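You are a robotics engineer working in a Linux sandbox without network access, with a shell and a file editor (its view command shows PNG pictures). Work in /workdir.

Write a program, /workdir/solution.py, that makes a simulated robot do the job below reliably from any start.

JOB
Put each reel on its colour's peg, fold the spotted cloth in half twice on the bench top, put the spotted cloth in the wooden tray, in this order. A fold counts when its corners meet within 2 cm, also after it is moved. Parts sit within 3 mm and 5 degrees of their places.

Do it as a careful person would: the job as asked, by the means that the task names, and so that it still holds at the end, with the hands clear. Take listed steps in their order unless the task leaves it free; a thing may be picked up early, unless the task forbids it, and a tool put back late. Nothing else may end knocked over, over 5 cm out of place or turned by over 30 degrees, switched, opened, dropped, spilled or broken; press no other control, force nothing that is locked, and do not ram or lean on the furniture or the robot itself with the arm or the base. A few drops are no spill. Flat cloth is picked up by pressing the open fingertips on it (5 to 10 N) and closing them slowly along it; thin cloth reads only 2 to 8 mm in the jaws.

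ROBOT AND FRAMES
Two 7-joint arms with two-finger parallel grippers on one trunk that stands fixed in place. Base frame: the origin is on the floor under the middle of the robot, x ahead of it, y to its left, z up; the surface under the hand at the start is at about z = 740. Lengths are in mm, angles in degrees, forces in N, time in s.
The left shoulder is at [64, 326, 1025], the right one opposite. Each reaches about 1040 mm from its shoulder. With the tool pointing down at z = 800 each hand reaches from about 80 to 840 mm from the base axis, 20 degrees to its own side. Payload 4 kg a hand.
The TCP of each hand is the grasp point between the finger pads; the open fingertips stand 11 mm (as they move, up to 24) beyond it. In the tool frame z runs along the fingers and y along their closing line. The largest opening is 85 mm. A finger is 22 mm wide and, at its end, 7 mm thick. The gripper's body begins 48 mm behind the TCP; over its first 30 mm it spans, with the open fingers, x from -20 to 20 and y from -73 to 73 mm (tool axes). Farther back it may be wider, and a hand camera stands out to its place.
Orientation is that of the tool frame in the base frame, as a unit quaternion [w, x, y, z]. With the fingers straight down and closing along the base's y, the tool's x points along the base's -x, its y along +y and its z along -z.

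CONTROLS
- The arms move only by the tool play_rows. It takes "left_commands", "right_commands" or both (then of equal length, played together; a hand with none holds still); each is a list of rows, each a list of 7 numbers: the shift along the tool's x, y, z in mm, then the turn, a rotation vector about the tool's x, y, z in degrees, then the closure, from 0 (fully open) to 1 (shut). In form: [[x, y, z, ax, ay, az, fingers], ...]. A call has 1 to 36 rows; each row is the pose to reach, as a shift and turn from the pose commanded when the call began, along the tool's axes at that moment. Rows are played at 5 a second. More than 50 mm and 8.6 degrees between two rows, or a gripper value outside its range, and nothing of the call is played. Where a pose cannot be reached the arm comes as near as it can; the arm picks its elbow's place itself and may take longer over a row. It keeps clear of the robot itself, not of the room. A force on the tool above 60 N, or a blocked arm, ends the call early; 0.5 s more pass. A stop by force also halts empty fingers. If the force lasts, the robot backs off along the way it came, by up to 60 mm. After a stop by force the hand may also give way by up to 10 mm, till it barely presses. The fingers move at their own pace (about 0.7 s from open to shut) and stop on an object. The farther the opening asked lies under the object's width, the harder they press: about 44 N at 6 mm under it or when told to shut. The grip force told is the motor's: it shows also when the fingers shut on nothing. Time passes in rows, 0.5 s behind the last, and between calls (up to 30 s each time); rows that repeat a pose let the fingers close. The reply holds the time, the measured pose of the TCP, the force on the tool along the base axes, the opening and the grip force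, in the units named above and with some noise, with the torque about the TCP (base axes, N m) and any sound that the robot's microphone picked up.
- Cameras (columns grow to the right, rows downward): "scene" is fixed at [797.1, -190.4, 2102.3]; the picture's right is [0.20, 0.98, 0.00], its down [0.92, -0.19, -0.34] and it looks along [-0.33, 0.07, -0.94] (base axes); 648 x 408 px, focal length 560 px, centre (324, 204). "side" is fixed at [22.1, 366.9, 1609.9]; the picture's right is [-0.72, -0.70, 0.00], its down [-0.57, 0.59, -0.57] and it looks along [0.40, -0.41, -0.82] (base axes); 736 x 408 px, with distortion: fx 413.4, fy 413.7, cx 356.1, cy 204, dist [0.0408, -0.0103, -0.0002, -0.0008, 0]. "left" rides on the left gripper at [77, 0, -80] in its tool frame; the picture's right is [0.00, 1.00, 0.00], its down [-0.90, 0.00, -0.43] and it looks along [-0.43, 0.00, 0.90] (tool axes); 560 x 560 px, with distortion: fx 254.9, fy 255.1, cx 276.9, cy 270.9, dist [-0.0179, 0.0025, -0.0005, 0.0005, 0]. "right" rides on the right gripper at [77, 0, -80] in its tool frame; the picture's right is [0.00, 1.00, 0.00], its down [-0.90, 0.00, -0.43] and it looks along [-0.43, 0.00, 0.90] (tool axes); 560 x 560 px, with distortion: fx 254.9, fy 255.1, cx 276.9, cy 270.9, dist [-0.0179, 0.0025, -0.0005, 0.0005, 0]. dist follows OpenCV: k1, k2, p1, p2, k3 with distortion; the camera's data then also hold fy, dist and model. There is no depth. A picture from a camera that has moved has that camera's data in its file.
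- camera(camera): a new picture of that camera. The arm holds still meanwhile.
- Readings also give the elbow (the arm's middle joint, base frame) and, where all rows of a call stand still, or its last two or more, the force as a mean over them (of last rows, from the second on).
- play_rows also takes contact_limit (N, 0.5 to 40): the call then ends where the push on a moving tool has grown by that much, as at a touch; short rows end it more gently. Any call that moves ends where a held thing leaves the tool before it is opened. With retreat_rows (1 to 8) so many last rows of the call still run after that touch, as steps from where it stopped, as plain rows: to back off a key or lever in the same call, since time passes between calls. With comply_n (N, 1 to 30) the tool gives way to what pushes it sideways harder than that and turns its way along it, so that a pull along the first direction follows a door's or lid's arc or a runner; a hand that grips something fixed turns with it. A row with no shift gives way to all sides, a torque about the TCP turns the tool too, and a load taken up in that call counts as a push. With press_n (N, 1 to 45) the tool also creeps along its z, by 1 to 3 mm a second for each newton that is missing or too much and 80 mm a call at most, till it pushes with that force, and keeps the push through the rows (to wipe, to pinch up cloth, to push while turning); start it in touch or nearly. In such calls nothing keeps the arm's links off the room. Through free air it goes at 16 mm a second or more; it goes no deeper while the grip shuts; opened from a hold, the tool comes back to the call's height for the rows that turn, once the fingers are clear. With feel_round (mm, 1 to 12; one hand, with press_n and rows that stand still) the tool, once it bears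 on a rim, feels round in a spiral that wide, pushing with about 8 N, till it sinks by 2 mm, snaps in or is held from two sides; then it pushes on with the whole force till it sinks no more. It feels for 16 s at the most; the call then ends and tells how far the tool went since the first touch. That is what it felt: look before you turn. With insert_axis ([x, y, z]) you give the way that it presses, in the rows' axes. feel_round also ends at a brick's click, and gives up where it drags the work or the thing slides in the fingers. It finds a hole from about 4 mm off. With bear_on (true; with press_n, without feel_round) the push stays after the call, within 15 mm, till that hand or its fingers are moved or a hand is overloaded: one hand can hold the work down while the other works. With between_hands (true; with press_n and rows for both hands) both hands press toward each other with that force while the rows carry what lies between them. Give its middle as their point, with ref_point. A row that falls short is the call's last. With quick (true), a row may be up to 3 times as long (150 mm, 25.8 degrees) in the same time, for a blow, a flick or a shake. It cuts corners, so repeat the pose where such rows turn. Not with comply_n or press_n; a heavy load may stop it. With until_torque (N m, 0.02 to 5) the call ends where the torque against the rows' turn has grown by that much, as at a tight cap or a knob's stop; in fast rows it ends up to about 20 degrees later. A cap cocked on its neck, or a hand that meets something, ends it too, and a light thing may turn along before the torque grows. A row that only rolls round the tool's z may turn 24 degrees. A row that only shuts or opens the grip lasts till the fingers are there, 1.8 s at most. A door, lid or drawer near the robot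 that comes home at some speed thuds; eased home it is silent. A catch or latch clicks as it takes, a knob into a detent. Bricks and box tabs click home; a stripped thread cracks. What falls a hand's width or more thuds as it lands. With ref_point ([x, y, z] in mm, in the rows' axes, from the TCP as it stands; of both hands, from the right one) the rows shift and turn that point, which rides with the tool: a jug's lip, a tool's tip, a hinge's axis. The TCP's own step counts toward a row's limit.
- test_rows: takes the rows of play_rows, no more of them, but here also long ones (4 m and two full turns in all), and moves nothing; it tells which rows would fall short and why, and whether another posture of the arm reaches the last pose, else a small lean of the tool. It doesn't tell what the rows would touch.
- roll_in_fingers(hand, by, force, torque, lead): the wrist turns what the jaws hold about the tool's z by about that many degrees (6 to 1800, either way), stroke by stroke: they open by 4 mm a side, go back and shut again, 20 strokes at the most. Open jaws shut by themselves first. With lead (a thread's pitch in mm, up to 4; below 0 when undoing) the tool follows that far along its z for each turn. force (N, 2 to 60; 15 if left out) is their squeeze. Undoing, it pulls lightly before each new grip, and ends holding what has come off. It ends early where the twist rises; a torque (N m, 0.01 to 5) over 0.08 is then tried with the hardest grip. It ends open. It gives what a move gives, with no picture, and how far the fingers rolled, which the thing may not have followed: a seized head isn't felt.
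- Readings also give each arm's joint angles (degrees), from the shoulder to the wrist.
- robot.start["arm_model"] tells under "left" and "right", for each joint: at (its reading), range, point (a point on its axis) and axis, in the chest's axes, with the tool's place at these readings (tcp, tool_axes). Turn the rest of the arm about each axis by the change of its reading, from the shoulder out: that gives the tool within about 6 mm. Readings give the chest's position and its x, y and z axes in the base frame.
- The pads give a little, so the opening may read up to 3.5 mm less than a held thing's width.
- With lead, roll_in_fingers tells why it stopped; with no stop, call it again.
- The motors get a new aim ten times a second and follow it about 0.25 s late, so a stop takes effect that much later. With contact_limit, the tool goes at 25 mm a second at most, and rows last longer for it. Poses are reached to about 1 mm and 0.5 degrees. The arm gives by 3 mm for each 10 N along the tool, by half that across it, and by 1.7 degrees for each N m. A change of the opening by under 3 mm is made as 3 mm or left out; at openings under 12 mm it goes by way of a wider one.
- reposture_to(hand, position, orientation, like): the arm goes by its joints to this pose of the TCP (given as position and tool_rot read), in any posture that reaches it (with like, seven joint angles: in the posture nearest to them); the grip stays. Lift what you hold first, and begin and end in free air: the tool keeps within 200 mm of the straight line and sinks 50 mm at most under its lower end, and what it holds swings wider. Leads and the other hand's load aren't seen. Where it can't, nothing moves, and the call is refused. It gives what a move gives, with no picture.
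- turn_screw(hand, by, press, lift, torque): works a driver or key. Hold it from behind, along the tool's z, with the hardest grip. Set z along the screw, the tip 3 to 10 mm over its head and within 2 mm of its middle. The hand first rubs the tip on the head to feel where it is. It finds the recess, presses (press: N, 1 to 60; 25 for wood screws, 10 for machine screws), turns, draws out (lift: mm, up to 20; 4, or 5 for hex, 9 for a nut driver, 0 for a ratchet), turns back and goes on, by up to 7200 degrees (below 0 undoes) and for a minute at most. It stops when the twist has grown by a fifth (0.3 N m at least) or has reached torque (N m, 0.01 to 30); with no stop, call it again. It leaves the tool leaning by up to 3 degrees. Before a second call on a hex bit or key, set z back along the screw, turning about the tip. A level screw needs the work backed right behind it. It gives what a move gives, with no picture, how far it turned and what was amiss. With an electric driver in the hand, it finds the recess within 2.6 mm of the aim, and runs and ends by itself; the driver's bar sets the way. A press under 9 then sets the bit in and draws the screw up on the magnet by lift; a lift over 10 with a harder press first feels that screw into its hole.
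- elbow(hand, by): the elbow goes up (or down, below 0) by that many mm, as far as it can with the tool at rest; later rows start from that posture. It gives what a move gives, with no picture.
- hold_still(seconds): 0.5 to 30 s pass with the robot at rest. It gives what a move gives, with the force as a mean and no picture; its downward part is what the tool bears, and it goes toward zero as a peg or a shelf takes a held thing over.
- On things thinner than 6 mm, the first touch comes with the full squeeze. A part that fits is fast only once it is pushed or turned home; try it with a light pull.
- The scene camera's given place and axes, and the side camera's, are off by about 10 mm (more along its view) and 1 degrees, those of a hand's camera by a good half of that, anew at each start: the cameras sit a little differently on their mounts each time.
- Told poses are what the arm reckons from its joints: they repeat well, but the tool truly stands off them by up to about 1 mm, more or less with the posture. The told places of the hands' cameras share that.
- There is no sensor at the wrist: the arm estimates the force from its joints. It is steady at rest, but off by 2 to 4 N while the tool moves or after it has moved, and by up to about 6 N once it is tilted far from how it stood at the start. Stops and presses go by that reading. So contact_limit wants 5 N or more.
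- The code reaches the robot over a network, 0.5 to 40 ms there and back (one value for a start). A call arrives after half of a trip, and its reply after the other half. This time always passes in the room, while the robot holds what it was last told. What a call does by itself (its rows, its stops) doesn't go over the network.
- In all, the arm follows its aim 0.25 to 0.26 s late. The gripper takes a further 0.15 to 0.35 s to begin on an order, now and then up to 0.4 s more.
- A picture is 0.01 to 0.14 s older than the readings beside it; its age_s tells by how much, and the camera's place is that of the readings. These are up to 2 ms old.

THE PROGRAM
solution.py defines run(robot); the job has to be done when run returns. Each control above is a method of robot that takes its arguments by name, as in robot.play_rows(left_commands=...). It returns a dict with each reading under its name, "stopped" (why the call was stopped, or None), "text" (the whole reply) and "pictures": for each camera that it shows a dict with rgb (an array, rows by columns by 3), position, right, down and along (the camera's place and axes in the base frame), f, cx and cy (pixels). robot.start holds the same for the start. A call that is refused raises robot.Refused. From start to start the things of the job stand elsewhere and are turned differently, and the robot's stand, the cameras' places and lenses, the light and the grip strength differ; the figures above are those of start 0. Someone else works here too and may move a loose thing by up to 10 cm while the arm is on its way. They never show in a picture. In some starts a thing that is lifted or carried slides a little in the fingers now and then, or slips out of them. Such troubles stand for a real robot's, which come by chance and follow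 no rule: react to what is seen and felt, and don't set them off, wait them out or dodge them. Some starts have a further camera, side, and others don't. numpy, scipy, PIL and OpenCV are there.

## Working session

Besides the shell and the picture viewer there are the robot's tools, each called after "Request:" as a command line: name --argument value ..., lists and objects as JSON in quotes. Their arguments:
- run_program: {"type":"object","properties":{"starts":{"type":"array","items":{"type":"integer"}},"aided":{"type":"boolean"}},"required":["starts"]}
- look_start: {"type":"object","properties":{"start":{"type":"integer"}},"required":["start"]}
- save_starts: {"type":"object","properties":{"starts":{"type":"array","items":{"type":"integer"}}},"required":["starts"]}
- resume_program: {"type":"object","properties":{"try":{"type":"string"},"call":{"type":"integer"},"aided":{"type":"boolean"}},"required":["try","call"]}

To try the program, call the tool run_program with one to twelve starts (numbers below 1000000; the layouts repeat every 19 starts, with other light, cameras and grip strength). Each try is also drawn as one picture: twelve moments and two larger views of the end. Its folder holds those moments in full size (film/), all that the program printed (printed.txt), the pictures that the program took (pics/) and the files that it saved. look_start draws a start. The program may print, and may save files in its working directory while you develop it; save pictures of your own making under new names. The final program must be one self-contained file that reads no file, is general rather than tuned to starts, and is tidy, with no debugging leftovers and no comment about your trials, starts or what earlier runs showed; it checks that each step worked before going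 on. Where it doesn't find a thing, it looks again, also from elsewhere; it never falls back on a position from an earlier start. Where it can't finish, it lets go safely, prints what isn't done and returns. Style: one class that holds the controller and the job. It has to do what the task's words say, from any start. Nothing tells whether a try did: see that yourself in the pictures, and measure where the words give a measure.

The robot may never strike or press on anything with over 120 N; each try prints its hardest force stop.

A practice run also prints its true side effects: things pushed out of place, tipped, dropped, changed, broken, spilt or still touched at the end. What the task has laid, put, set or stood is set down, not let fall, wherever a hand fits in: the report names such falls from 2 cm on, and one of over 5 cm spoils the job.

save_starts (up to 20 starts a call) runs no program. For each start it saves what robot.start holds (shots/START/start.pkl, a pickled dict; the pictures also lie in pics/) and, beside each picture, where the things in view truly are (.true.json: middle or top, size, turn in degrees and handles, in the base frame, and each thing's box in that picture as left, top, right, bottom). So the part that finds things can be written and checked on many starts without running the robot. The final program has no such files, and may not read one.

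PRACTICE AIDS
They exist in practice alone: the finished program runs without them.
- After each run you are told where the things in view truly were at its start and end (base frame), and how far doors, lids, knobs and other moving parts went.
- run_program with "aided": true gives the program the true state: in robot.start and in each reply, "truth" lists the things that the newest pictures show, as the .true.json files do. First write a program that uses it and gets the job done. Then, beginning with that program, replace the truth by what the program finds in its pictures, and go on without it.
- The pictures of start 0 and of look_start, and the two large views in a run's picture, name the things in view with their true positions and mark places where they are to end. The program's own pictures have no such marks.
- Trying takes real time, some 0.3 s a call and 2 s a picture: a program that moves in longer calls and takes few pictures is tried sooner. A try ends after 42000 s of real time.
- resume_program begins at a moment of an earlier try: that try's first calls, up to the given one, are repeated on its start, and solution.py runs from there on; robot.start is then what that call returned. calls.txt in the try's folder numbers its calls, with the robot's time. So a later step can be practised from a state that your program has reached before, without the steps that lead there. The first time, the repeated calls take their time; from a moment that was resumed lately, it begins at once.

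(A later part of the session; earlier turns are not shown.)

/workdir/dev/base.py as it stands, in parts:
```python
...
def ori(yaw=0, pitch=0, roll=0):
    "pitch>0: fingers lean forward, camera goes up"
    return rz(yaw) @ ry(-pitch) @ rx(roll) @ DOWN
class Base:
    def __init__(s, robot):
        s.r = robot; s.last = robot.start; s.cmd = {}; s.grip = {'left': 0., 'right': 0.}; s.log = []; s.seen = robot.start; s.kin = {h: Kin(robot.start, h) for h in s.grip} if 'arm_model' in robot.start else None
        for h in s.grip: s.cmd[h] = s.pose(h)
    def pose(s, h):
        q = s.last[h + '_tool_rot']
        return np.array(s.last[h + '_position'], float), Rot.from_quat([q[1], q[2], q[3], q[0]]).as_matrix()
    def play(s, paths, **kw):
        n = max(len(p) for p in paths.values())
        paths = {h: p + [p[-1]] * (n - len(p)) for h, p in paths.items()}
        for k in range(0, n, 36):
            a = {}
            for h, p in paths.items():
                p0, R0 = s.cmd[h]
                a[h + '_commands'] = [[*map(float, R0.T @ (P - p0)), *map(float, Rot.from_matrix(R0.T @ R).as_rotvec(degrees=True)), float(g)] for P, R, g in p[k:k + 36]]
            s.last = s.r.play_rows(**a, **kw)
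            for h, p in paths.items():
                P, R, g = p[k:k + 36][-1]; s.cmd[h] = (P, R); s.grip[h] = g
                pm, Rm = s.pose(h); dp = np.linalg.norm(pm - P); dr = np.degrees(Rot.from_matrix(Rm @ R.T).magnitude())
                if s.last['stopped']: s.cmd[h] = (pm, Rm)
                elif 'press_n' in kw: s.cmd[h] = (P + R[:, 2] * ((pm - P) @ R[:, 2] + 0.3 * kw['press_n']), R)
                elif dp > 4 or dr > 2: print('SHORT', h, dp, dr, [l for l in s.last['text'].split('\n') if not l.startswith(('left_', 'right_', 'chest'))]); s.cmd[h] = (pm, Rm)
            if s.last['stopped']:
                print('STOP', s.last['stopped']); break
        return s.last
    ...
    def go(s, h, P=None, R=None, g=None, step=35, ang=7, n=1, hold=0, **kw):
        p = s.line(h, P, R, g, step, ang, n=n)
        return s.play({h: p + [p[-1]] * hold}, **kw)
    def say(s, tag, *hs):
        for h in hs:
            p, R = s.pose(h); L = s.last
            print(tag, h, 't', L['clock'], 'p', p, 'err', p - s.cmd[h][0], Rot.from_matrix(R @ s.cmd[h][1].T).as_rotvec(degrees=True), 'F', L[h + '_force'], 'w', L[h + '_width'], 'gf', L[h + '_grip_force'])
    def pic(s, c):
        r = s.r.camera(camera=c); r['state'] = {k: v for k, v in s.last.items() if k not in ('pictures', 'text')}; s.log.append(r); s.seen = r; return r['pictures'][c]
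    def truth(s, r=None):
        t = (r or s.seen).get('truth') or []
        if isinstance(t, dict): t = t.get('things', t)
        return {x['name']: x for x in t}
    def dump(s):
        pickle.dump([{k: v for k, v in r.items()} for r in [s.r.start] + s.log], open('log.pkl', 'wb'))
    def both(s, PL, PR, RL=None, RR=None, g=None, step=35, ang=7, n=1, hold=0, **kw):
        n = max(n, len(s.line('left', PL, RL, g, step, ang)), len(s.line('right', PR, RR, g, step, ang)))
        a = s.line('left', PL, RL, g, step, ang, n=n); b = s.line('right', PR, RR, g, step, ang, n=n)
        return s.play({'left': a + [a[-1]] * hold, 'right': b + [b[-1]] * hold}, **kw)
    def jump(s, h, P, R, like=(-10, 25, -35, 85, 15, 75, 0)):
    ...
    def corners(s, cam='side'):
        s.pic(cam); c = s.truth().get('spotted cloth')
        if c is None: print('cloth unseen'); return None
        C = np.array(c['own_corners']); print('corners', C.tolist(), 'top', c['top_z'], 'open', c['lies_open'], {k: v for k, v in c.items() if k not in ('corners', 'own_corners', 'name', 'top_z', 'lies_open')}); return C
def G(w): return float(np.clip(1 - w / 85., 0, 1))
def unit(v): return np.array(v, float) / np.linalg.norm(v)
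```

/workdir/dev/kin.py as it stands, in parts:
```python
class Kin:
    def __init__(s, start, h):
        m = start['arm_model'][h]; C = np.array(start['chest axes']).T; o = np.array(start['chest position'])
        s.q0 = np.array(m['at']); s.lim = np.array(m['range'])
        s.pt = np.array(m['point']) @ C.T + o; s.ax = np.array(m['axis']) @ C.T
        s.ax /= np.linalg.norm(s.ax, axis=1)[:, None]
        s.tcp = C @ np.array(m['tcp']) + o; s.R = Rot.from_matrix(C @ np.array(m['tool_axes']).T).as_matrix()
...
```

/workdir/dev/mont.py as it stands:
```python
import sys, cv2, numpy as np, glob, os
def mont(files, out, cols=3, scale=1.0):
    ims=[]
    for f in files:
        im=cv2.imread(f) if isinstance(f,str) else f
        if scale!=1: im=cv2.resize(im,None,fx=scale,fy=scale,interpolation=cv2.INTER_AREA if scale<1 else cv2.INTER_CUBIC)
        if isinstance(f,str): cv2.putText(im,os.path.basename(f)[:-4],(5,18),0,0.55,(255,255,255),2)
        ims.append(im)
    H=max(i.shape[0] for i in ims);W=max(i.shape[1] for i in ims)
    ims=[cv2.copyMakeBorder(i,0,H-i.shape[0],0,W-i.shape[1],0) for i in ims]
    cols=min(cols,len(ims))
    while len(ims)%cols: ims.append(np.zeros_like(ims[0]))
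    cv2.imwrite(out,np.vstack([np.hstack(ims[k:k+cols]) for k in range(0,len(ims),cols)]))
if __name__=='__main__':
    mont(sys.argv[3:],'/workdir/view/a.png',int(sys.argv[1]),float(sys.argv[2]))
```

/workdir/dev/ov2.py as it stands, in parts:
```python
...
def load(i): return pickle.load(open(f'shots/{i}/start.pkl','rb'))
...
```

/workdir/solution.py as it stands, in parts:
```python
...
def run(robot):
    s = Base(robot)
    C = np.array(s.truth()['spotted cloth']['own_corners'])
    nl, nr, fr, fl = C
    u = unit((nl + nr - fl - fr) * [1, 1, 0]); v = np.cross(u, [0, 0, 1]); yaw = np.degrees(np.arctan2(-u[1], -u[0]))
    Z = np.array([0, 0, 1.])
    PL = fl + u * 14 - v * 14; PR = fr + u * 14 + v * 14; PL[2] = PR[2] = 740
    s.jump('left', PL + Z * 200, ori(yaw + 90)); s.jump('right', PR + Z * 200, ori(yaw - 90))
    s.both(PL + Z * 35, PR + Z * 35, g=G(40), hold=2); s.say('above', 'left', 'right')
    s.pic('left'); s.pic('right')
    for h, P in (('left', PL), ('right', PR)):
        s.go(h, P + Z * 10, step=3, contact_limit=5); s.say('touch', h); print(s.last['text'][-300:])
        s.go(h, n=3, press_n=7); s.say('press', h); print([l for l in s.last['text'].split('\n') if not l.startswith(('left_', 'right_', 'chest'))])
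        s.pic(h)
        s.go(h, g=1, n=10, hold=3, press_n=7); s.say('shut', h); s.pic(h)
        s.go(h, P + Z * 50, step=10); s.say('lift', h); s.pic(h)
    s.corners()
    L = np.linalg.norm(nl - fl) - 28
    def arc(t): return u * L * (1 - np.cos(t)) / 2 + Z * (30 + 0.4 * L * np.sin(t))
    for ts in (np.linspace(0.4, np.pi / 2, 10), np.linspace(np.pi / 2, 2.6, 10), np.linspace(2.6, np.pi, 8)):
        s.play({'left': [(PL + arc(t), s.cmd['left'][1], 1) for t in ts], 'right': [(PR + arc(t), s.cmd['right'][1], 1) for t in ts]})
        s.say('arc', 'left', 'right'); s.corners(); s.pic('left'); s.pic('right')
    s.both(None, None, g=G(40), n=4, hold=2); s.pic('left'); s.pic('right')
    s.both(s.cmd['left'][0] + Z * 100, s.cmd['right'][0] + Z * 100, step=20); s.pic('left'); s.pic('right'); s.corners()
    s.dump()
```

View /workdir/view/a.png

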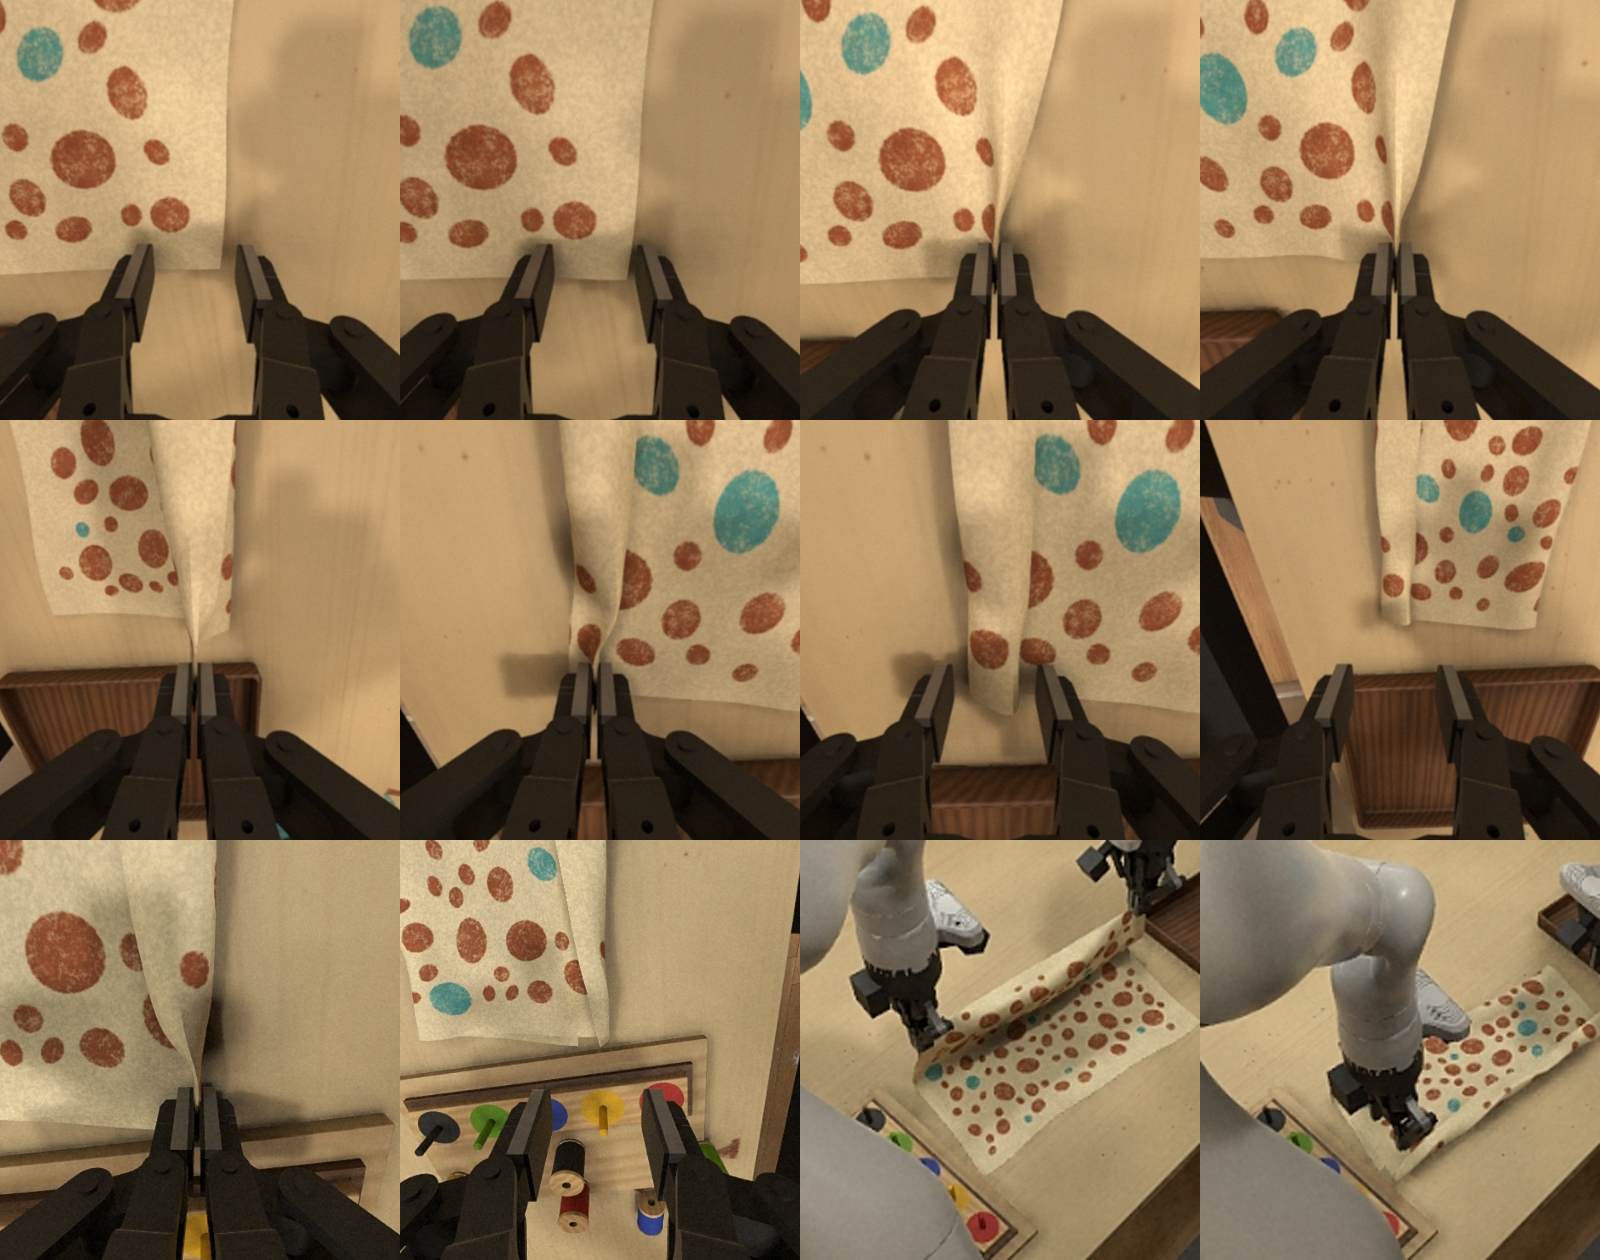

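```bash
cd /workdir; python3 - <<'E'
s=open('dev/base.py').read()
s=s.replace("elif dp > 4 or dr > 2:","elif dp > 7 or dr > 2:").replace("print('STOP', s.last['stopped']); break","print('STOP', s.last['stopped'][:70]); break")
s=s.replace("if s.last['stopped']: s.cmd[h] = (pm, Rm)","if s.last['stopped']: s.cmd[h] = (pm, Rm if dr > 1 else R)")
s=s.replace("((pm - P) @ R[:, 2] + 0.3 * kw['press_n'])","((pm - P) @ R[:, 2])")
s+='''Z = np.array([0, 0, 1.])
def ang(v): return np.degrees(np.arctan2(v[1], v[0]))
def flat(v): return np.array([v[0], v[1], 0.])
def gaps(C): return np.round([np.linalg.norm(C[i] - C[j]) for i in range(4) for j in range(i)])
'''
open('dev/base.py','w').write(s)
E
cat > dev/e3.py <<'E'
def tipz(pitch): return 24 * np.cos(np.radians(pitch)) + 11 * abs(np.sin(np.radians(pitch)))
def pinch(s, h, P, w):
    s.go(h, P + Z * 15, step=3, contact_limit=5)
    s.go(h, n=3, press_n=7); s.say('press', h)
    s.go(h, g=1, n=10, hold=3, press_n=7); s.say('shut', h); s.pic(h)
def run(robot):
    s = Base(robot)
    C = np.array(s.truth()['spotted cloth']['own_corners'])
    nl, nr, fr, fl = C
    N = flat(nl + nr) / 2 + Z * 740; F = flat(fl + fr) / 2 + Z * 740
    u = unit(F - N); v = np.cross(Z, u); yaw = ang(u)
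    PL = N + u * 14; PR = F - u * 14
    s.jump('right', PR + Z * 200, ori(yaw)); s.jump('left', PL + Z * 200, ori(yaw))
    s.both(PL + Z * 35, PR + Z * 35, g=G(36), hold=2)
    s.pic('left'); s.pic('right')
    pinch(s, 'left', PL, 36); pinch(s, 'right', PR, 36)
    s.both(PL + Z * 200, PR + Z * 200, step=15, hold=3); s.corners(); s.pic('left'); s.pic('right'); s.say('up', 'left', 'right')
    c = (PL + PR) / 2; d = np.linalg.norm(PL - PR) / 2; X = np.array([1., 0, 0]); Y = np.array([0, 1., 0])
    a = c + Y * 110
    s.both(a - X * d + Z * 200, a + X * d + Z * 200, ori(0), ori(0), step=15, hold=3); s.corners()
    a = c - Y * 90
    s.both(a - X * d + Z * 28, a + X * d + Z * 28, ori(0, 0, 30), ori(0, 0, 30), step=12, hold=1); s.corners(); s.pic('left'); s.pic('right'); s.say('laid', 'left', 'right')
    s.both(None, None, g=G(16), n=3, hold=2)
    s.both(a - X * d + Z * 70 - Y * 25, a + X * d + Z * 70 - Y * 25, step=12)
    s.both(a - X * d + Z * 150 + Y * 90, a + X * d + Z * 150 + Y * 90, ori(0), ori(0), g=0); s.pic('left'); s.pic('right'); print(gaps(s.corners()))
    s.dump()
E
cat dev/base.py dev/kin.py dev/e3.py > solution.py
```

```text
(no output)
```

Request:
run_program --starts '[0]' --aided true

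```text
start 0: the program ran to its end; ended at 52 s after 29 calls; force stops 0; side effects: none; picture: runs/006_start0/film.png
truly, at the start (base frame, mm): red waxed thread reel middle [431.0, 271.0, 769.0], turned -25.0 degrees; yellow waxed thread reel middle [553.0, 245.0, 769.0], turned -90.0 degrees; blue waxed thread reel middle [354.0, 322.0, 754.0], turned 174.0 degrees; green waxed thread reel middle [299.0, 238.0, 769.0], turned -101.0 degrees; black waxed thread reel middle [426.0, 216.0, 769.0], turned -104.0 degrees; spotted cloth middle [501.0, -94.0, 741.0], its own corners [[370.0, 112.0, 741.0], [327.0, -248.0, 741.0], [624.0, -292.0, 741.0], [667.0, 68.0, 742.0]], 100% lying open; bench top top [635.0, -155.0, 740.0], turned -90.0 degrees; sewing tray top [391.0, -423.0, 745.0], turned -95.0 degrees; reel board middle [435.0, 200.0, 747.0], turned -90.0 degrees; reel stand middle [435.0, 160.0, 771.0], turned -90.0 degrees; wooden tray middle [391.0, -423.0, 752.0], turned -95.0 degrees
truly, at the end (base frame, mm): red waxed thread reel middle [431.0, 271.0, 769.0], turned -25.0 degrees; yellow waxed thread reel middle [553.0, 245.0, 769.0], turned -90.0 degrees; blue waxed thread reel middle [354.0, 322.0, 754.0], turned 174.0 degrees; green waxed thread reel middle [299.0, 238.0, 769.0], turned -101.0 degrees; black waxed thread reel middle [426.0, 216.0, 769.0], turned -104.0 degrees; spotted cloth middle [500.0, -90.0, 742.0], its own corners [[341.0, -2.0, 741.0], [362.0, -26.0, 741.0], [647.0, -3.0, 741.0], [641.0, -3.0, 743.0]], 52% lying open; bench top top [635.0, -155.0, 740.0], turned -90.0 degrees; sewing tray top [391.0, -423.0, 745.0], turned -95.0 degrees; reel stand middle [435.0, 160.0, 771.0], turned -90.0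 degrees; reel board middle [435.0, 200.0, 747.0], turned -90.0 degrees; wooden tray middle [391.0, -423.0, 752.0], turned -95.0 degrees
 39.6, -47.1, 83.1, 30.0, 70.4, 111.3] None
STOP stopped in row 6 (left hand): the force on the tool changed by as much
press left t 13.1 p [362.4 -70.5 764. ] err [ 0.1 -0.4  0. ] [-0.1 -0.2  0.1] F [-1.2, 1.4, 8.0] w 36.9 gf 0.5
STOP stopped in row 9 (left hand): the held thing left the tool; the comman
shut left t 21.7 p [363.2 -71.3 765.7] err [0. 0. 0.] [-0.2 -0.2  0.3] F [-0.2, -0.2, 1.1] w 3.6 gf 0.5
STOP stopped in row 6 (right hand): the force on the tool changed by as muc
press right t 24.6 p [ 632.1 -109.7  764.6] err [-0.2 -0.1  0. ] [ 0.   0.  -0.2] F [0.2, 0.6, 7.1] w 36.0 gf 0.8
shut right t 34.4 p [ 632.9 -108.9  765.6] err [0.6 0.7 0. ] [-0.1 -0.2 -0.3] F [1.6, 1.4, 6.6] w 2.0 gf 43.5
corners [[341.0, -68.0, 748.0], [347.0, -74.0, 753.0], [644.0, -112.0, 743.0], [639.0, -102.0, 746.0]] top 930.0 open 0.07 {'centre': [499.0, -92.0, 834.0]}
up left t 37.9 p [361.6 -69.5 939.9] err [-0.7  0.6 -0.1] [-0.2 -0.2  0.3] F [1.1, 0.4, -0.5] w 2.0 gf 43.6
up right t 37.9 p [ 631.1 -110.   934.7] err [-0.6 -0.1 -5.3] [-0.3  0.3 -0.2] F [1.8, 0.6, 0.0] w 2.0 gf 44.7
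corners [[339.0, 21.0, 747.0], [347.0, 12.0, 752.0], [646.0, 15.0, 743.0], [639.0, 25.0, 746.0]] top 929.0 open 0.07 {'centre': [499.0, 20.0, 834.0]}
corners [[341.0, -2.0, 741.0], [362.0, -26.0, 741.0], [647.0, -3.0, 741.0], [641.0, -3.0, 743.0]] top 761.0 open 0.51 {'centre': [500.0, -90.0, 742.0]}
laid left t 45.9 p [ 361.7 -179.8  769.7] err [0.8 0.2 1.7] [-0.5 -0.2  0.4] F [0.8, 1.4, 2.0] w 2.0 gf 43.5
laid right t 45.9 p [ 632.4 -179.1  764.9] err [-0.7  0.9 -3.1] [ 0.2  0.1 -0.2] F [3.8, 2.0, 4.7] w 2.0 gf 44.1
SHORT left 30.15744242171365 0.6556060407473986 ['clock: 49.3', 'left hand out of reach, approached as far as the arm can: row 3 (row 3: joint 4, 6 at its end (1 is at the shoulder); short by 11.0 mm and 0.0 degrees)', "left joints allow a turn about the tool's z of: [60.0, -290.0]", "right joints allow a turn about the tool's z of: [360.0, -30.0]"]
SHORT right 23.91121407105127 0.2626576840281534 ['clock: 49.3', 'left hand out of reach, approached as far as the arm can: row 3 (row 3: joint 4, 6 at its end (1 is at the shoulder); short by 11.0 mm and 0.0 degrees)', "left joints allow a turn about the tool's z of: [60.0, -290.0]", "right joints allow a turn about the tool's z of: [360.0, -30.0]"]
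corners [[341.0, -2.0, 741.0], [362.0, -26.0, 741.0], [647.0, -3.0, 741.0], [641.0, -3.0, 743.0]] top 754.0 open 0.52 {'centre': [500.0, -90.0, 742.0]}
[ 32. 306. 286. 300. 280.   6.]
```

```bash
cd /workdir; cat > dev/last.py <<'E'
import sys,glob; sys.path.insert(0,'/workdir/dev')
from mont import *
d=sorted(glob.glob('/workdir/runs/*/'))[-1] if len(sys.argv)<4 else glob.glob(f'/workdir/runs/{sys.argv[3]}*/')[0]
fs=[f for f in sorted(glob.glob(d+'pics/*.png')) if '/000_' not in f]
if len(sys.argv)>4: fs=eval('fs['+sys.argv[4]+']')
ims=[]
for f in fs:
    im=cv2.imread(f)
    if im.shape[0]!=560:
        im=cv2.resize(im[40:360,180:500],(560,560),interpolation=cv2.INTER_CUBIC)
    im=im[:480].copy(); cv2.putText(im,os.path.basename(f)[:-4],(5,25),0,0.8,(255,255,255),2); ims.append(im)
mont(ims,'/workdir/view/a.png',int(sys.argv[1]),float(sys.argv[2])); print(d,len(fs))
E
python3 dev/last.py 5 0.55
```

```text
/workdir/runs/006_start0/ 14
```

View /workdir/view/a.png

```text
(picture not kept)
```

```bash
cd /workdir; cat runs/006_start0/calls.txt | tr '\n' ';'
python3 - <<'E'
s=open('dev/base.py').read()
s=s.replace("s.kin = {h: Kin(robot.start, h) for h in s.grip} if 'arm_model' in robot.start else None","m = robot.start if 'arm_model' in robot.start else MODEL; s.kin = {h: Kin(m, h) for h in s.grip}")
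s=s.replace("for h in s.grip: s.cmd[h] = s.pose(h)","for h in s.grip: s.cmd[h] = s.pose(h); s.grip[h] = 1. if s.last[h + '_width'] < 12 else G(s.last[h + '_width'])")
s=s.replace("print('corners', C.tolist(), 'top', c['top_z'], 'open', c['lies_open'], {k: v for k, v in c.items() if k not in ('corners', 'own_corners', 'name', 'top_z', 'lies_open')})","print('corners', C.astype(int).tolist(), 'top', c['top_z'], 'open', c['lies_open'], gaps(C))")
import pickle
st=pickle.load(open('shots/1/start.pkl','rb'))
s+='MODEL = '+repr({k:st[k] for k in ('arm_model','chest axes','chest position')})+'\n'
open('dev/base.py','w').write(s)
E
cat > dev/e4.py <<'E'
def run(robot):
    s = Base(robot)
    PL, PR = s.cmd['left'][0], s.cmd['right'][0]
    c = flat(PL + PR) / 2 + Z * 740; d = np.linalg.norm(flat(PL - PR)) / 2; X = np.array([1., 0, 0]); Y = np.array([0, 1., 0])
    def path(pts): s.play({'left': [(c + Y * y - X * d + Z * z, ori(0), 1) for y, z in pts], 'right': [(c + Y * y + X * d + Z * z, ori(0), 1) for y, z in pts]})
    def to(y, z, **k): s.both(c + Y * y - X * d + Z * z, c + Y * y + X * d + Z * z, ori(0), ori(0), **k)
    for name, n, power, W in (('straight', 14, 1, 220), ('parab', 14, 2, 280), ('parabfast', 9, 2, 280), ('cubic', 16, 3, 280)):
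        for sg in (1, -1):
            to(sg * W / 2, 205, step=25, hold=3)
            t = np.arange(1, n + 1) / n
            if power > 1:
                tt = np.linspace(0, 1, 200); yy = W * tt; zz = 175 * (0.2 * tt + 0.8 * tt ** power); ss = np.r_[0, np.cumsum(np.hypot(np.diff(yy), np.diff(zz)))]
                t = np.interp(t * ss[-1], ss, tt)
            path([(sg * (W / 2 - W * k), 205 - 175 * (0.2 * k + 0.8 * k ** power)) for k in t])
            print(name, sg, end=' '); s.corners('scene')
    s.dump()
E
cat dev/base.py dev/kin.py dev/e4.py > solution.py
```

```text
1 1.9 s reposture_to;2 8.3 s reposture_to;3 10.2 s play_rows;4 10.2 s camera;5 10.3 s camera;6 11.9 s play_rows;7 13.1 s play_rows;8 21.7 s play_rows;9 21.7 s camera;10 23.5 s play_rows;11 24.6 s play_rows;12 34.4 s play_rows;13 34.4 s camera;14 37.9 s play_rows;15 37.9 s camera;16 37.9 s camera;17 37.9 s camera;18 40.8 s play_rows;19 40.8 s camera;20 45.9 s play_rows;21 45.9 s camera;22 45.9 s camera;23 46.0 s camera;24 48.2 s play_rows;25 49.3 s play_rows;26 52.4 s play_rows;27 52.4 s camera;28 52.4 s camera;29 52.4 s camera;
```

Request:
resume_program --try "runs/006_start0" --call 14 --aided true

```text
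start 0: the program ran to its end; ended at 85 s after 24 calls; force stops 0; side effects: cover cloth is still touched; picture: runs/007_start0/film.png
truly, at the start (base frame, mm): red waxed thread reel middle [431.0, 271.0, 769.0], turned -25.0 degrees; yellow waxed thread reel middle [553.0, 245.0, 769.0], turned -90.0 degrees; blue waxed thread reel middle [354.0, 322.0, 754.0], turned 174.0 degrees; green waxed thread reel middle [299.0, 238.0, 769.0], turned -101.0 degrees; black waxed thread reel middle [426.0, 216.0, 769.0], turned -104.0 degrees; spotted cloth middle [501.0, -94.0, 741.0], its own corners [[370.0, 112.0, 741.0], [327.0, -248.0, 741.0], [624.0, -292.0, 741.0], [667.0, 68.0, 742.0]], 100% lying open; bench top top [635.0, -155.0, 740.0], turned -90.0 degrees; sewing tray top [391.0, -423.0, 745.0], turned -95.0 degrees; reel board middle [435.0, 200.0, 747.0], turned -90.0 degrees; reel stand middle [435.0, 160.0, 771.0], turned -90.0 degrees; wooden tray middle [391.0, -423.0, 752.0], turned -95.0 degrees
truly, at the end (base frame, mm): red waxed thread reel middle [431.0, 271.0, 769.0], turned -25.0 degrees; yellow waxed thread reel middle [553.0, 245.0, 769.0], turned -90.0 degrees; blue waxed thread reel middle [354.0, 322.0, 754.0], turned 174.0 degrees; green waxed thread reel middle [299.0, 238.0, 769.0], turned -101.0 degrees; black waxed thread reel middle [426.0, 216.0, 769.0], turned -104.0 degrees; spotted cloth middle [503.0, -22.0, 743.0], its own corners [[347.0, -112.0, 741.0], [355.0, -113.0, 745.0], [655.0, -108.0, 741.0], [646.0, -92.0, 741.0]], 50% lying open; bench top top [635.0, -155.0, 740.0], turned -90.0 degrees; sewing tray top [391.0, -423.0, 745.0], turned -95.0 degrees; reel stand middle [435.0, 160.0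, 771.0], turned -90.0 degrees; reel board middle [435.0, 200.0, 747.0], turned -90.0 degrees
straight 1 corners [[342, -32, 743], [350, -40, 741], [650, -38, 741], [642, -34, 744]] top 761.0 open 0.5 [ 11. 308. 300. 300. 292.   9.]
straight -1 corners [[345, -143, 741], [352, -145, 743], [653, -144, 742], [645, -135, 741]] top 762.0 open 0.51 [  8. 308. 301. 300. 293.  12.]
parab 1 corners [[340, -65, 742], [349, -71, 741], [649, -66, 741], [639, -67, 744]] top 760.0 open 0.5 [ 11. 309. 300. 299. 290.  10.]
parab -1 corners [[347, -112, 741], [353, -114, 744], [653, -113, 741], [646, -95, 741]] top 762.0 open 0.51 [  7. 306. 300. 299. 294.  19.]
parabfast 1 corners [[340, -64, 742], [349, -70, 741], [649, -65, 741], [639, -67, 744]] top 760.0 open 0.5 [ 11. 309. 300. 299. 290.  11.]
parabfast -1 corners [[348, -112, 741], [354, -113, 744], [654, -110, 741], [647, -92, 741]] top 762.0 open 0.51 [  7. 306. 300. 300. 294.  19.]
cubic 1 corners [[338, -67, 742], [349, -74, 741], [648, -66, 741], [637, -66, 744]] top 761.0 open 0.5 [ 13. 310. 299. 299. 288.  11.]
cubic -1 corners [[347, -112, 741], [355, -113, 745], [655, -108, 741], [646, -92, 741]] top 762.0 open 0.5 [  9. 308. 300. 300. 292.  18.]
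```

```bash
cd /workdir; pip list 2>/dev/null | head -30 | tr -s ' ' | tr '\n' ';'; cat > dev/e4.py <<'E'
def run(robot):
    s = Base(robot)
    PL, PR = s.cmd['left'][0], s.cmd['right'][0]
    c = flat(PL + PR) / 2 + Z * 740; d = np.linalg.norm(flat(PL - PR)) / 2; X = np.array([1., 0, 0]); Y = np.array([0, 1., 0])
    print(c)
    def path(pts, **k): s.play({'left': [(c + Y * y - X * d + Z * z, ori(0), 1) for y, z in pts], 'right': [(c + Y * y + X * d + Z * z, ori(0), 1) for y, z in pts]}, **k)
    def to(y, z, **k): s.both(c + Y * y - X * d + Z * z, c + Y * y + X * d + Z * z, ori(0), ori(0), **k)
    to(-140, 205, step=25, hold=3); s.corners('scene')
    for y, z in ((-110, 197), (-80, 190), (-50, 180), (-20, 165), (30, 130)):
        to(y, z, step=15); print(y + c[1], z, end=' '); s.corners('scene')
    to(140, 30, step=25); s.corners('scene')
    for sg in (-1, 1):
        to(sg * 140, 205, step=25, hold=3)
        path([(sg * 60, 185), (-sg * 40, 110), (-sg * 120, 45), (-sg * 140, 30)], quick=True); print('quick', sg, end=' '); s.corners('scene')
        to(sg * 140, 205, step=25, hold=3)
        path([(sg * 95, 195), (sg * 55, 170), (sg * 20, 137), (sg * -15, 104), (sg * -50, 71), (sg * -85, 42), (sg * -120, 30)]); print('fast', sg, end=' '); s.corners('scene')
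    s.dump()
E
cat dev/base.py dev/kin.py dev/e4.py > solution.py
```

```text
(no output)
```

Request:
resume_program --try "runs/006_start0" --call 14 --aided true

```text
start 0: the program ran to its end; ended at 72 s after 26 calls; force stops 0; side effects: cover cloth is still touched; picture: runs/008_start0/film.png
truly, at the start (base frame, mm): red waxed thread reel middle [431.0, 271.0, 769.0], turned -25.0 degrees; yellow waxed thread reel middle [553.0, 245.0, 769.0], turned -90.0 degrees; blue waxed thread reel middle [354.0, 322.0, 754.0], turned 174.0 degrees; green waxed thread reel middle [299.0, 238.0, 769.0], turned -101.0 degrees; black waxed thread reel middle [426.0, 216.0, 769.0], turned -104.0 degrees; spotted cloth middle [501.0, -94.0, 741.0], its own corners [[370.0, 112.0, 741.0], [327.0, -248.0, 741.0], [624.0, -292.0, 741.0], [667.0, 68.0, 742.0]], 100% lying open; bench top top [635.0, -155.0, 740.0], turned -90.0 degrees; sewing tray top [391.0, -423.0, 745.0], turned -95.0 degrees; reel board middle [435.0, 200.0, 747.0], turned -90.0 degrees; reel stand middle [435.0, 160.0, 771.0], turned -90.0 degrees; wooden tray middle [391.0, -423.0, 752.0], turned -95.0 degrees
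truly, at the end (base frame, mm): red waxed thread reel middle [431.0, 271.0, 769.0], turned -25.0 degrees; yellow waxed thread reel middle [553.0, 245.0, 769.0], turned -90.0 degrees; blue waxed thread reel middle [354.0, 322.0, 754.0], turned 174.0 degrees; green waxed thread reel middle [299.0, 238.0, 769.0], turned -101.0 degrees; black waxed thread reel middle [426.0, 216.0, 769.0], turned -104.0 degrees; spotted cloth middle [501.0, -132.0, 742.0], its own corners [[342.0, -43.0, 742.0], [363.0, -64.0, 741.0], [650.0, -45.0, 741.0], [642.0, -45.0, 745.0]], 51% lying open; bench top top [635.0, -155.0, 740.0], turned -90.0 degrees; sewing tray top [391.0, -423.0, 745.0], turned -95.0 degrees; wooden tray middle [391.0, -423.0, 752.0], turned -95.0 degrees; reel stand middle [435.0, 160.0, 771.0], turned -90.0 degrees; reel board middle [435.0, 200.0, 747.0], turned -90.0 degrees; teal t-shirt middle [629.0, -646.0, 772.0], its own corners (two of the hem, then the upper outer ends) [[541.0, -654.0, 742.0], [614.0, -641.0, 741.0], [674.0, -744.0, 741.0], [570.0, -570.0, 741.0]], the middle of its top edge [716.0, -669.0, 742.0], 21% lying open
[496.5 -89.8 740. ]
corners [[341, -230, 752], [349, -235, 757], [649, -238, 753], [642, -229, 755]] top 935.0 open 0.07 [ 11. 308. 300. 301. 293.  12.]
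-199.75 197 corners [[342, -190, 745], [350, -197, 749], [649, -197, 745], [642, -189, 748]] top 927.0 open 0.07 [ 11. 307. 299. 300. 292.  11.]
-169.75 190 corners [[343, -184, 741], [350, -182, 743], [649, -185, 741], [641, -166, 741]] top 920.0 open 0.09 [  8. 306. 299. 299. 291.  21.]
-139.75 180 corners [[344, -179, 741], [350, -179, 742], [649, -184, 741], [642, -167, 741]] top 910.0 open 0.17 [  6. 305. 299. 298. 292.  18.]
-109.75 165 corners [[343, -171, 741], [349, -171, 742], [649, -172, 741], [642, -162, 741]] top 895.0 open 0.22 [  6. 306. 300. 299. 293.  12.]
-59.75 130 corners [[343, -160, 741], [350, -160, 743], [650, -163, 743], [643, -153, 741]] top 861.0 open 0.34 [  7. 307. 300. 300. 293.  12.]
corners [[345, -114, 741], [352, -114, 743], [652, -114, 743], [646, -104, 741]] top 761.0 open 0.51 [  7. 307. 300. 301. 294.  12.]
quick -1 corners [[343, -113, 741], [351, -114, 744], [651, -114, 743], [643, -105, 741]] top 761.0 open 0.51 [  9. 308. 300. 300. 292.  12.]
fast -1 corners [[342, -133, 741], [351, -134, 744], [651, -135, 743], [643, -127, 741]] top 762.0 open 0.5 [ 10. 309. 300. 301. 292.  11.]
quick 1 corners [[341, -64, 741], [362, -85, 741], [649, -65, 741], [641, -65, 743]] top 760.0 open 0.5 [ 30. 308. 288. 300. 280.   8.]
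fast 1 corners [[342, -43, 742], [363, -64, 741], [650, -45, 741], [642, -45, 745]] top 760.0 open 0.51 [ 30. 308. 288. 300. 280.   9.]
```

```bash
cd /workdir; cat > dev/e4.py <<'E'
def run(robot):
    s = Base(robot)
    PL, PR = s.cmd['left'][0], s.cmd['right'][0]
    c = flat(PL + PR) / 2 + Z * 740; d = np.linalg.norm(flat(PL - PR)) / 2; X = np.array([1., 0, 0]); Y = np.array([0, 1., 0])
    def path(pts, **k): s.play({'left': [(c + Y * y - X * d + Z * z, ori(0), 1) for y, z in pts], 'right': [(c + Y * y + X * d + Z * z, ori(0), 1) for y, z in pts]}, **k)
    def to(y, z, **k): s.both(c + Y * y - X * d + Z * z, c + Y * y + X * d + Z * z, ori(0), ori(0), **k)
    for step, z0, z1 in ((15, 198, 178), (25, 198, 174)):
        for sg in (-1, 1):
            to(sg * 160, 205, step=35, hold=3)
            ys = np.arange(step, 320.1, step); ys[-1] = 320
            path([(sg * (160 - y), np.interp(y, [0, 15, 160, 200, 320], [205, z0, z1, z1 - 20, 30])) for y in ys]); print(step, sg, end=' '); s.corners('scene')
    to(-160, 30)
    s.both(None, None, g=G(16), n=3, hold=2)
    to(-175, 60, step=12); to(-120, 130, g=0); s.pic('left'); s.pic('right'); s.corners('scene')
    s.dump()
E
cat dev/base.py dev/kin.py dev/e4.py > solution.py
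```

```text
(no output)
```

Request:
resume_program --try "runs/006_start0" --call 14 --aided true

```text
start 0: the program crashed; ended at 54 s after 8 calls; force stops 0; side effects: cover cloth is still touched; picture: runs/009_start0/film.png
truly, at the start (base frame, mm): red waxed thread reel middle [431.0, 271.0, 769.0], turned -25.0 degrees; yellow waxed thread reel middle [553.0, 245.0, 769.0], turned -90.0 degrees; blue waxed thread reel middle [354.0, 322.0, 754.0], turned 174.0 degrees; green waxed thread reel middle [299.0, 238.0, 769.0], turned -101.0 degrees; black waxed thread reel middle [426.0, 216.0, 769.0], turned -104.0 degrees; spotted cloth middle [501.0, -94.0, 741.0], its own corners [[370.0, 112.0, 741.0], [327.0, -248.0, 741.0], [624.0, -292.0, 741.0], [667.0, 68.0, 742.0]], 100% lying open; bench top top [635.0, -155.0, 740.0], turned -90.0 degrees; sewing tray top [391.0, -423.0, 745.0], turned -95.0 degrees; reel board middle [435.0, 200.0, 747.0], turned -90.0 degrees; reel stand middle [435.0, 160.0, 771.0], turned -90.0 degrees; wooden tray middle [391.0, -423.0, 752.0], turned -95.0 degrees
truly, at the end (base frame, mm): red waxed thread reel middle [431.0, 271.0, 769.0], turned -25.0 degrees; yellow waxed thread reel middle [553.0, 245.0, 769.0], turned -90.0 degrees; blue waxed thread reel middle [354.0, 322.0, 754.0], turned 174.0 degrees; green waxed thread reel middle [299.0, 238.0, 769.0], turned -101.0 degrees; black waxed thread reel middle [426.0, 216.0, 769.0], turned -104.0 degrees; spotted cloth middle [500.0, -253.0, 841.0], its own corners [[341.0, -256.0, 753.0], [350.0, -260.0, 758.0], [650.0, -262.0, 754.0], [642.0, -247.0, 756.0]], 8% lying open; bench top top [635.0, -155.0, 740.0], turned -90.0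 degrees; sewing tray top [391.0, -423.0, 745.0], turned -95.0 degrees; wooden tray middle [391.0, -423.0, 752.0], turned -95.0 degrees; teal t-shirt middle [629.0, -646.0, 772.0], its own corners (two of the hem, then the upper outer ends) [[541.0, -654.0, 742.0], [614.0, -641.0, 741.0], [674.0, -744.0, 741.0], [570.0, -570.0, 741.0]], the middle of its top edge [716.0, -669.0, 742.0], 21% lying open
15 -1 corners [[342, -93, 741], [349, -92, 743], [650, -95, 742], [642, -91, 741]] top 762.0 open 0.5 [  7. 308. 301. 300. 293.   9.]
15 1 corners [[342, -84, 743], [350, -90, 741], [650, -87, 741], [643, -87, 744]] top 760.0 open 0.5 [ 10. 308. 300. 301. 293.   8.]
Traceback (most recent call last):
  File "solution.py", line 118, in run
    path([(sg * (160 - y), np.interp(y, [0, 15, 160, 200, 320], [205, z0, z1, z1 - 20, 30])) for y in ys]); print(step, sg, end=' '); s.corners('scene')
    ~~~~^^^^^^^^^^^^^^^^^^^^^^^^^^^^^^^^^^^^^^^^^^^^^^^^^^^^^^^^^^^^^^^^^^^^^^^^^^^^^^^^^^^^^^^^^^^^^^^^^^
  File "solution.py", line 112, in path
    def path(pts, **k): s.play({'left': [(c + Y * y - X * d + Z * z, ori(0), 1) for y, z in pts], 'right': [(c + Y * y + X * d + Z * z, ori(0), 1) for y, z in pts]}, **k)
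                        ~~~~~~^^^^^^^^^^^^^^^^^^^^^^^^^^^^^^^^^^^^^^^^^^^^^^^^^^^^^^^^^^^^^^^^^^^^^^^^^^^^^^^^^^^^^^^^^^^^^^^^^^^^^^^^^^^^^^^^^^^^^^^^^^^^^^^^^^^^^^^^^^^^
  File "solution.py", line 27, in play
    s.last = s.r.play_rows(**a, **kw)
             ~~~~~~~~~~~~~^^^^^^^^^^^
Refused: row 12 steps farther than a row can; nothing moved
```

```bash
cd /workdir; python3 dev/last.py 2 1 009 4:6; tail -3 runs/009*/calls.txt
```

```text
19 52.1 s play_rows
20 52.1 s camera
21 54.2 s play_rowsTraceback (most recent call last):
  File "/workdir/dev/last.py", line 12, in <module>
    mont(ims,'/workdir/view/a.png',int(sys.argv[1]),float(sys.argv[2])); print(d,len(fs))
    ~~~~^^^^^^^^^^^^^^^^^^^^^^^^^^^^^^^^^^^^^^^^^^^^^^^^^^^^^^^^^^^^^^^
  File "/workdir/dev/mont.py", line 9, in mont
    H=max(i.shape[0] for i in ims);W=max(i.shape[1] for i in ims)
ValueError: max() iterable argument is empty
```

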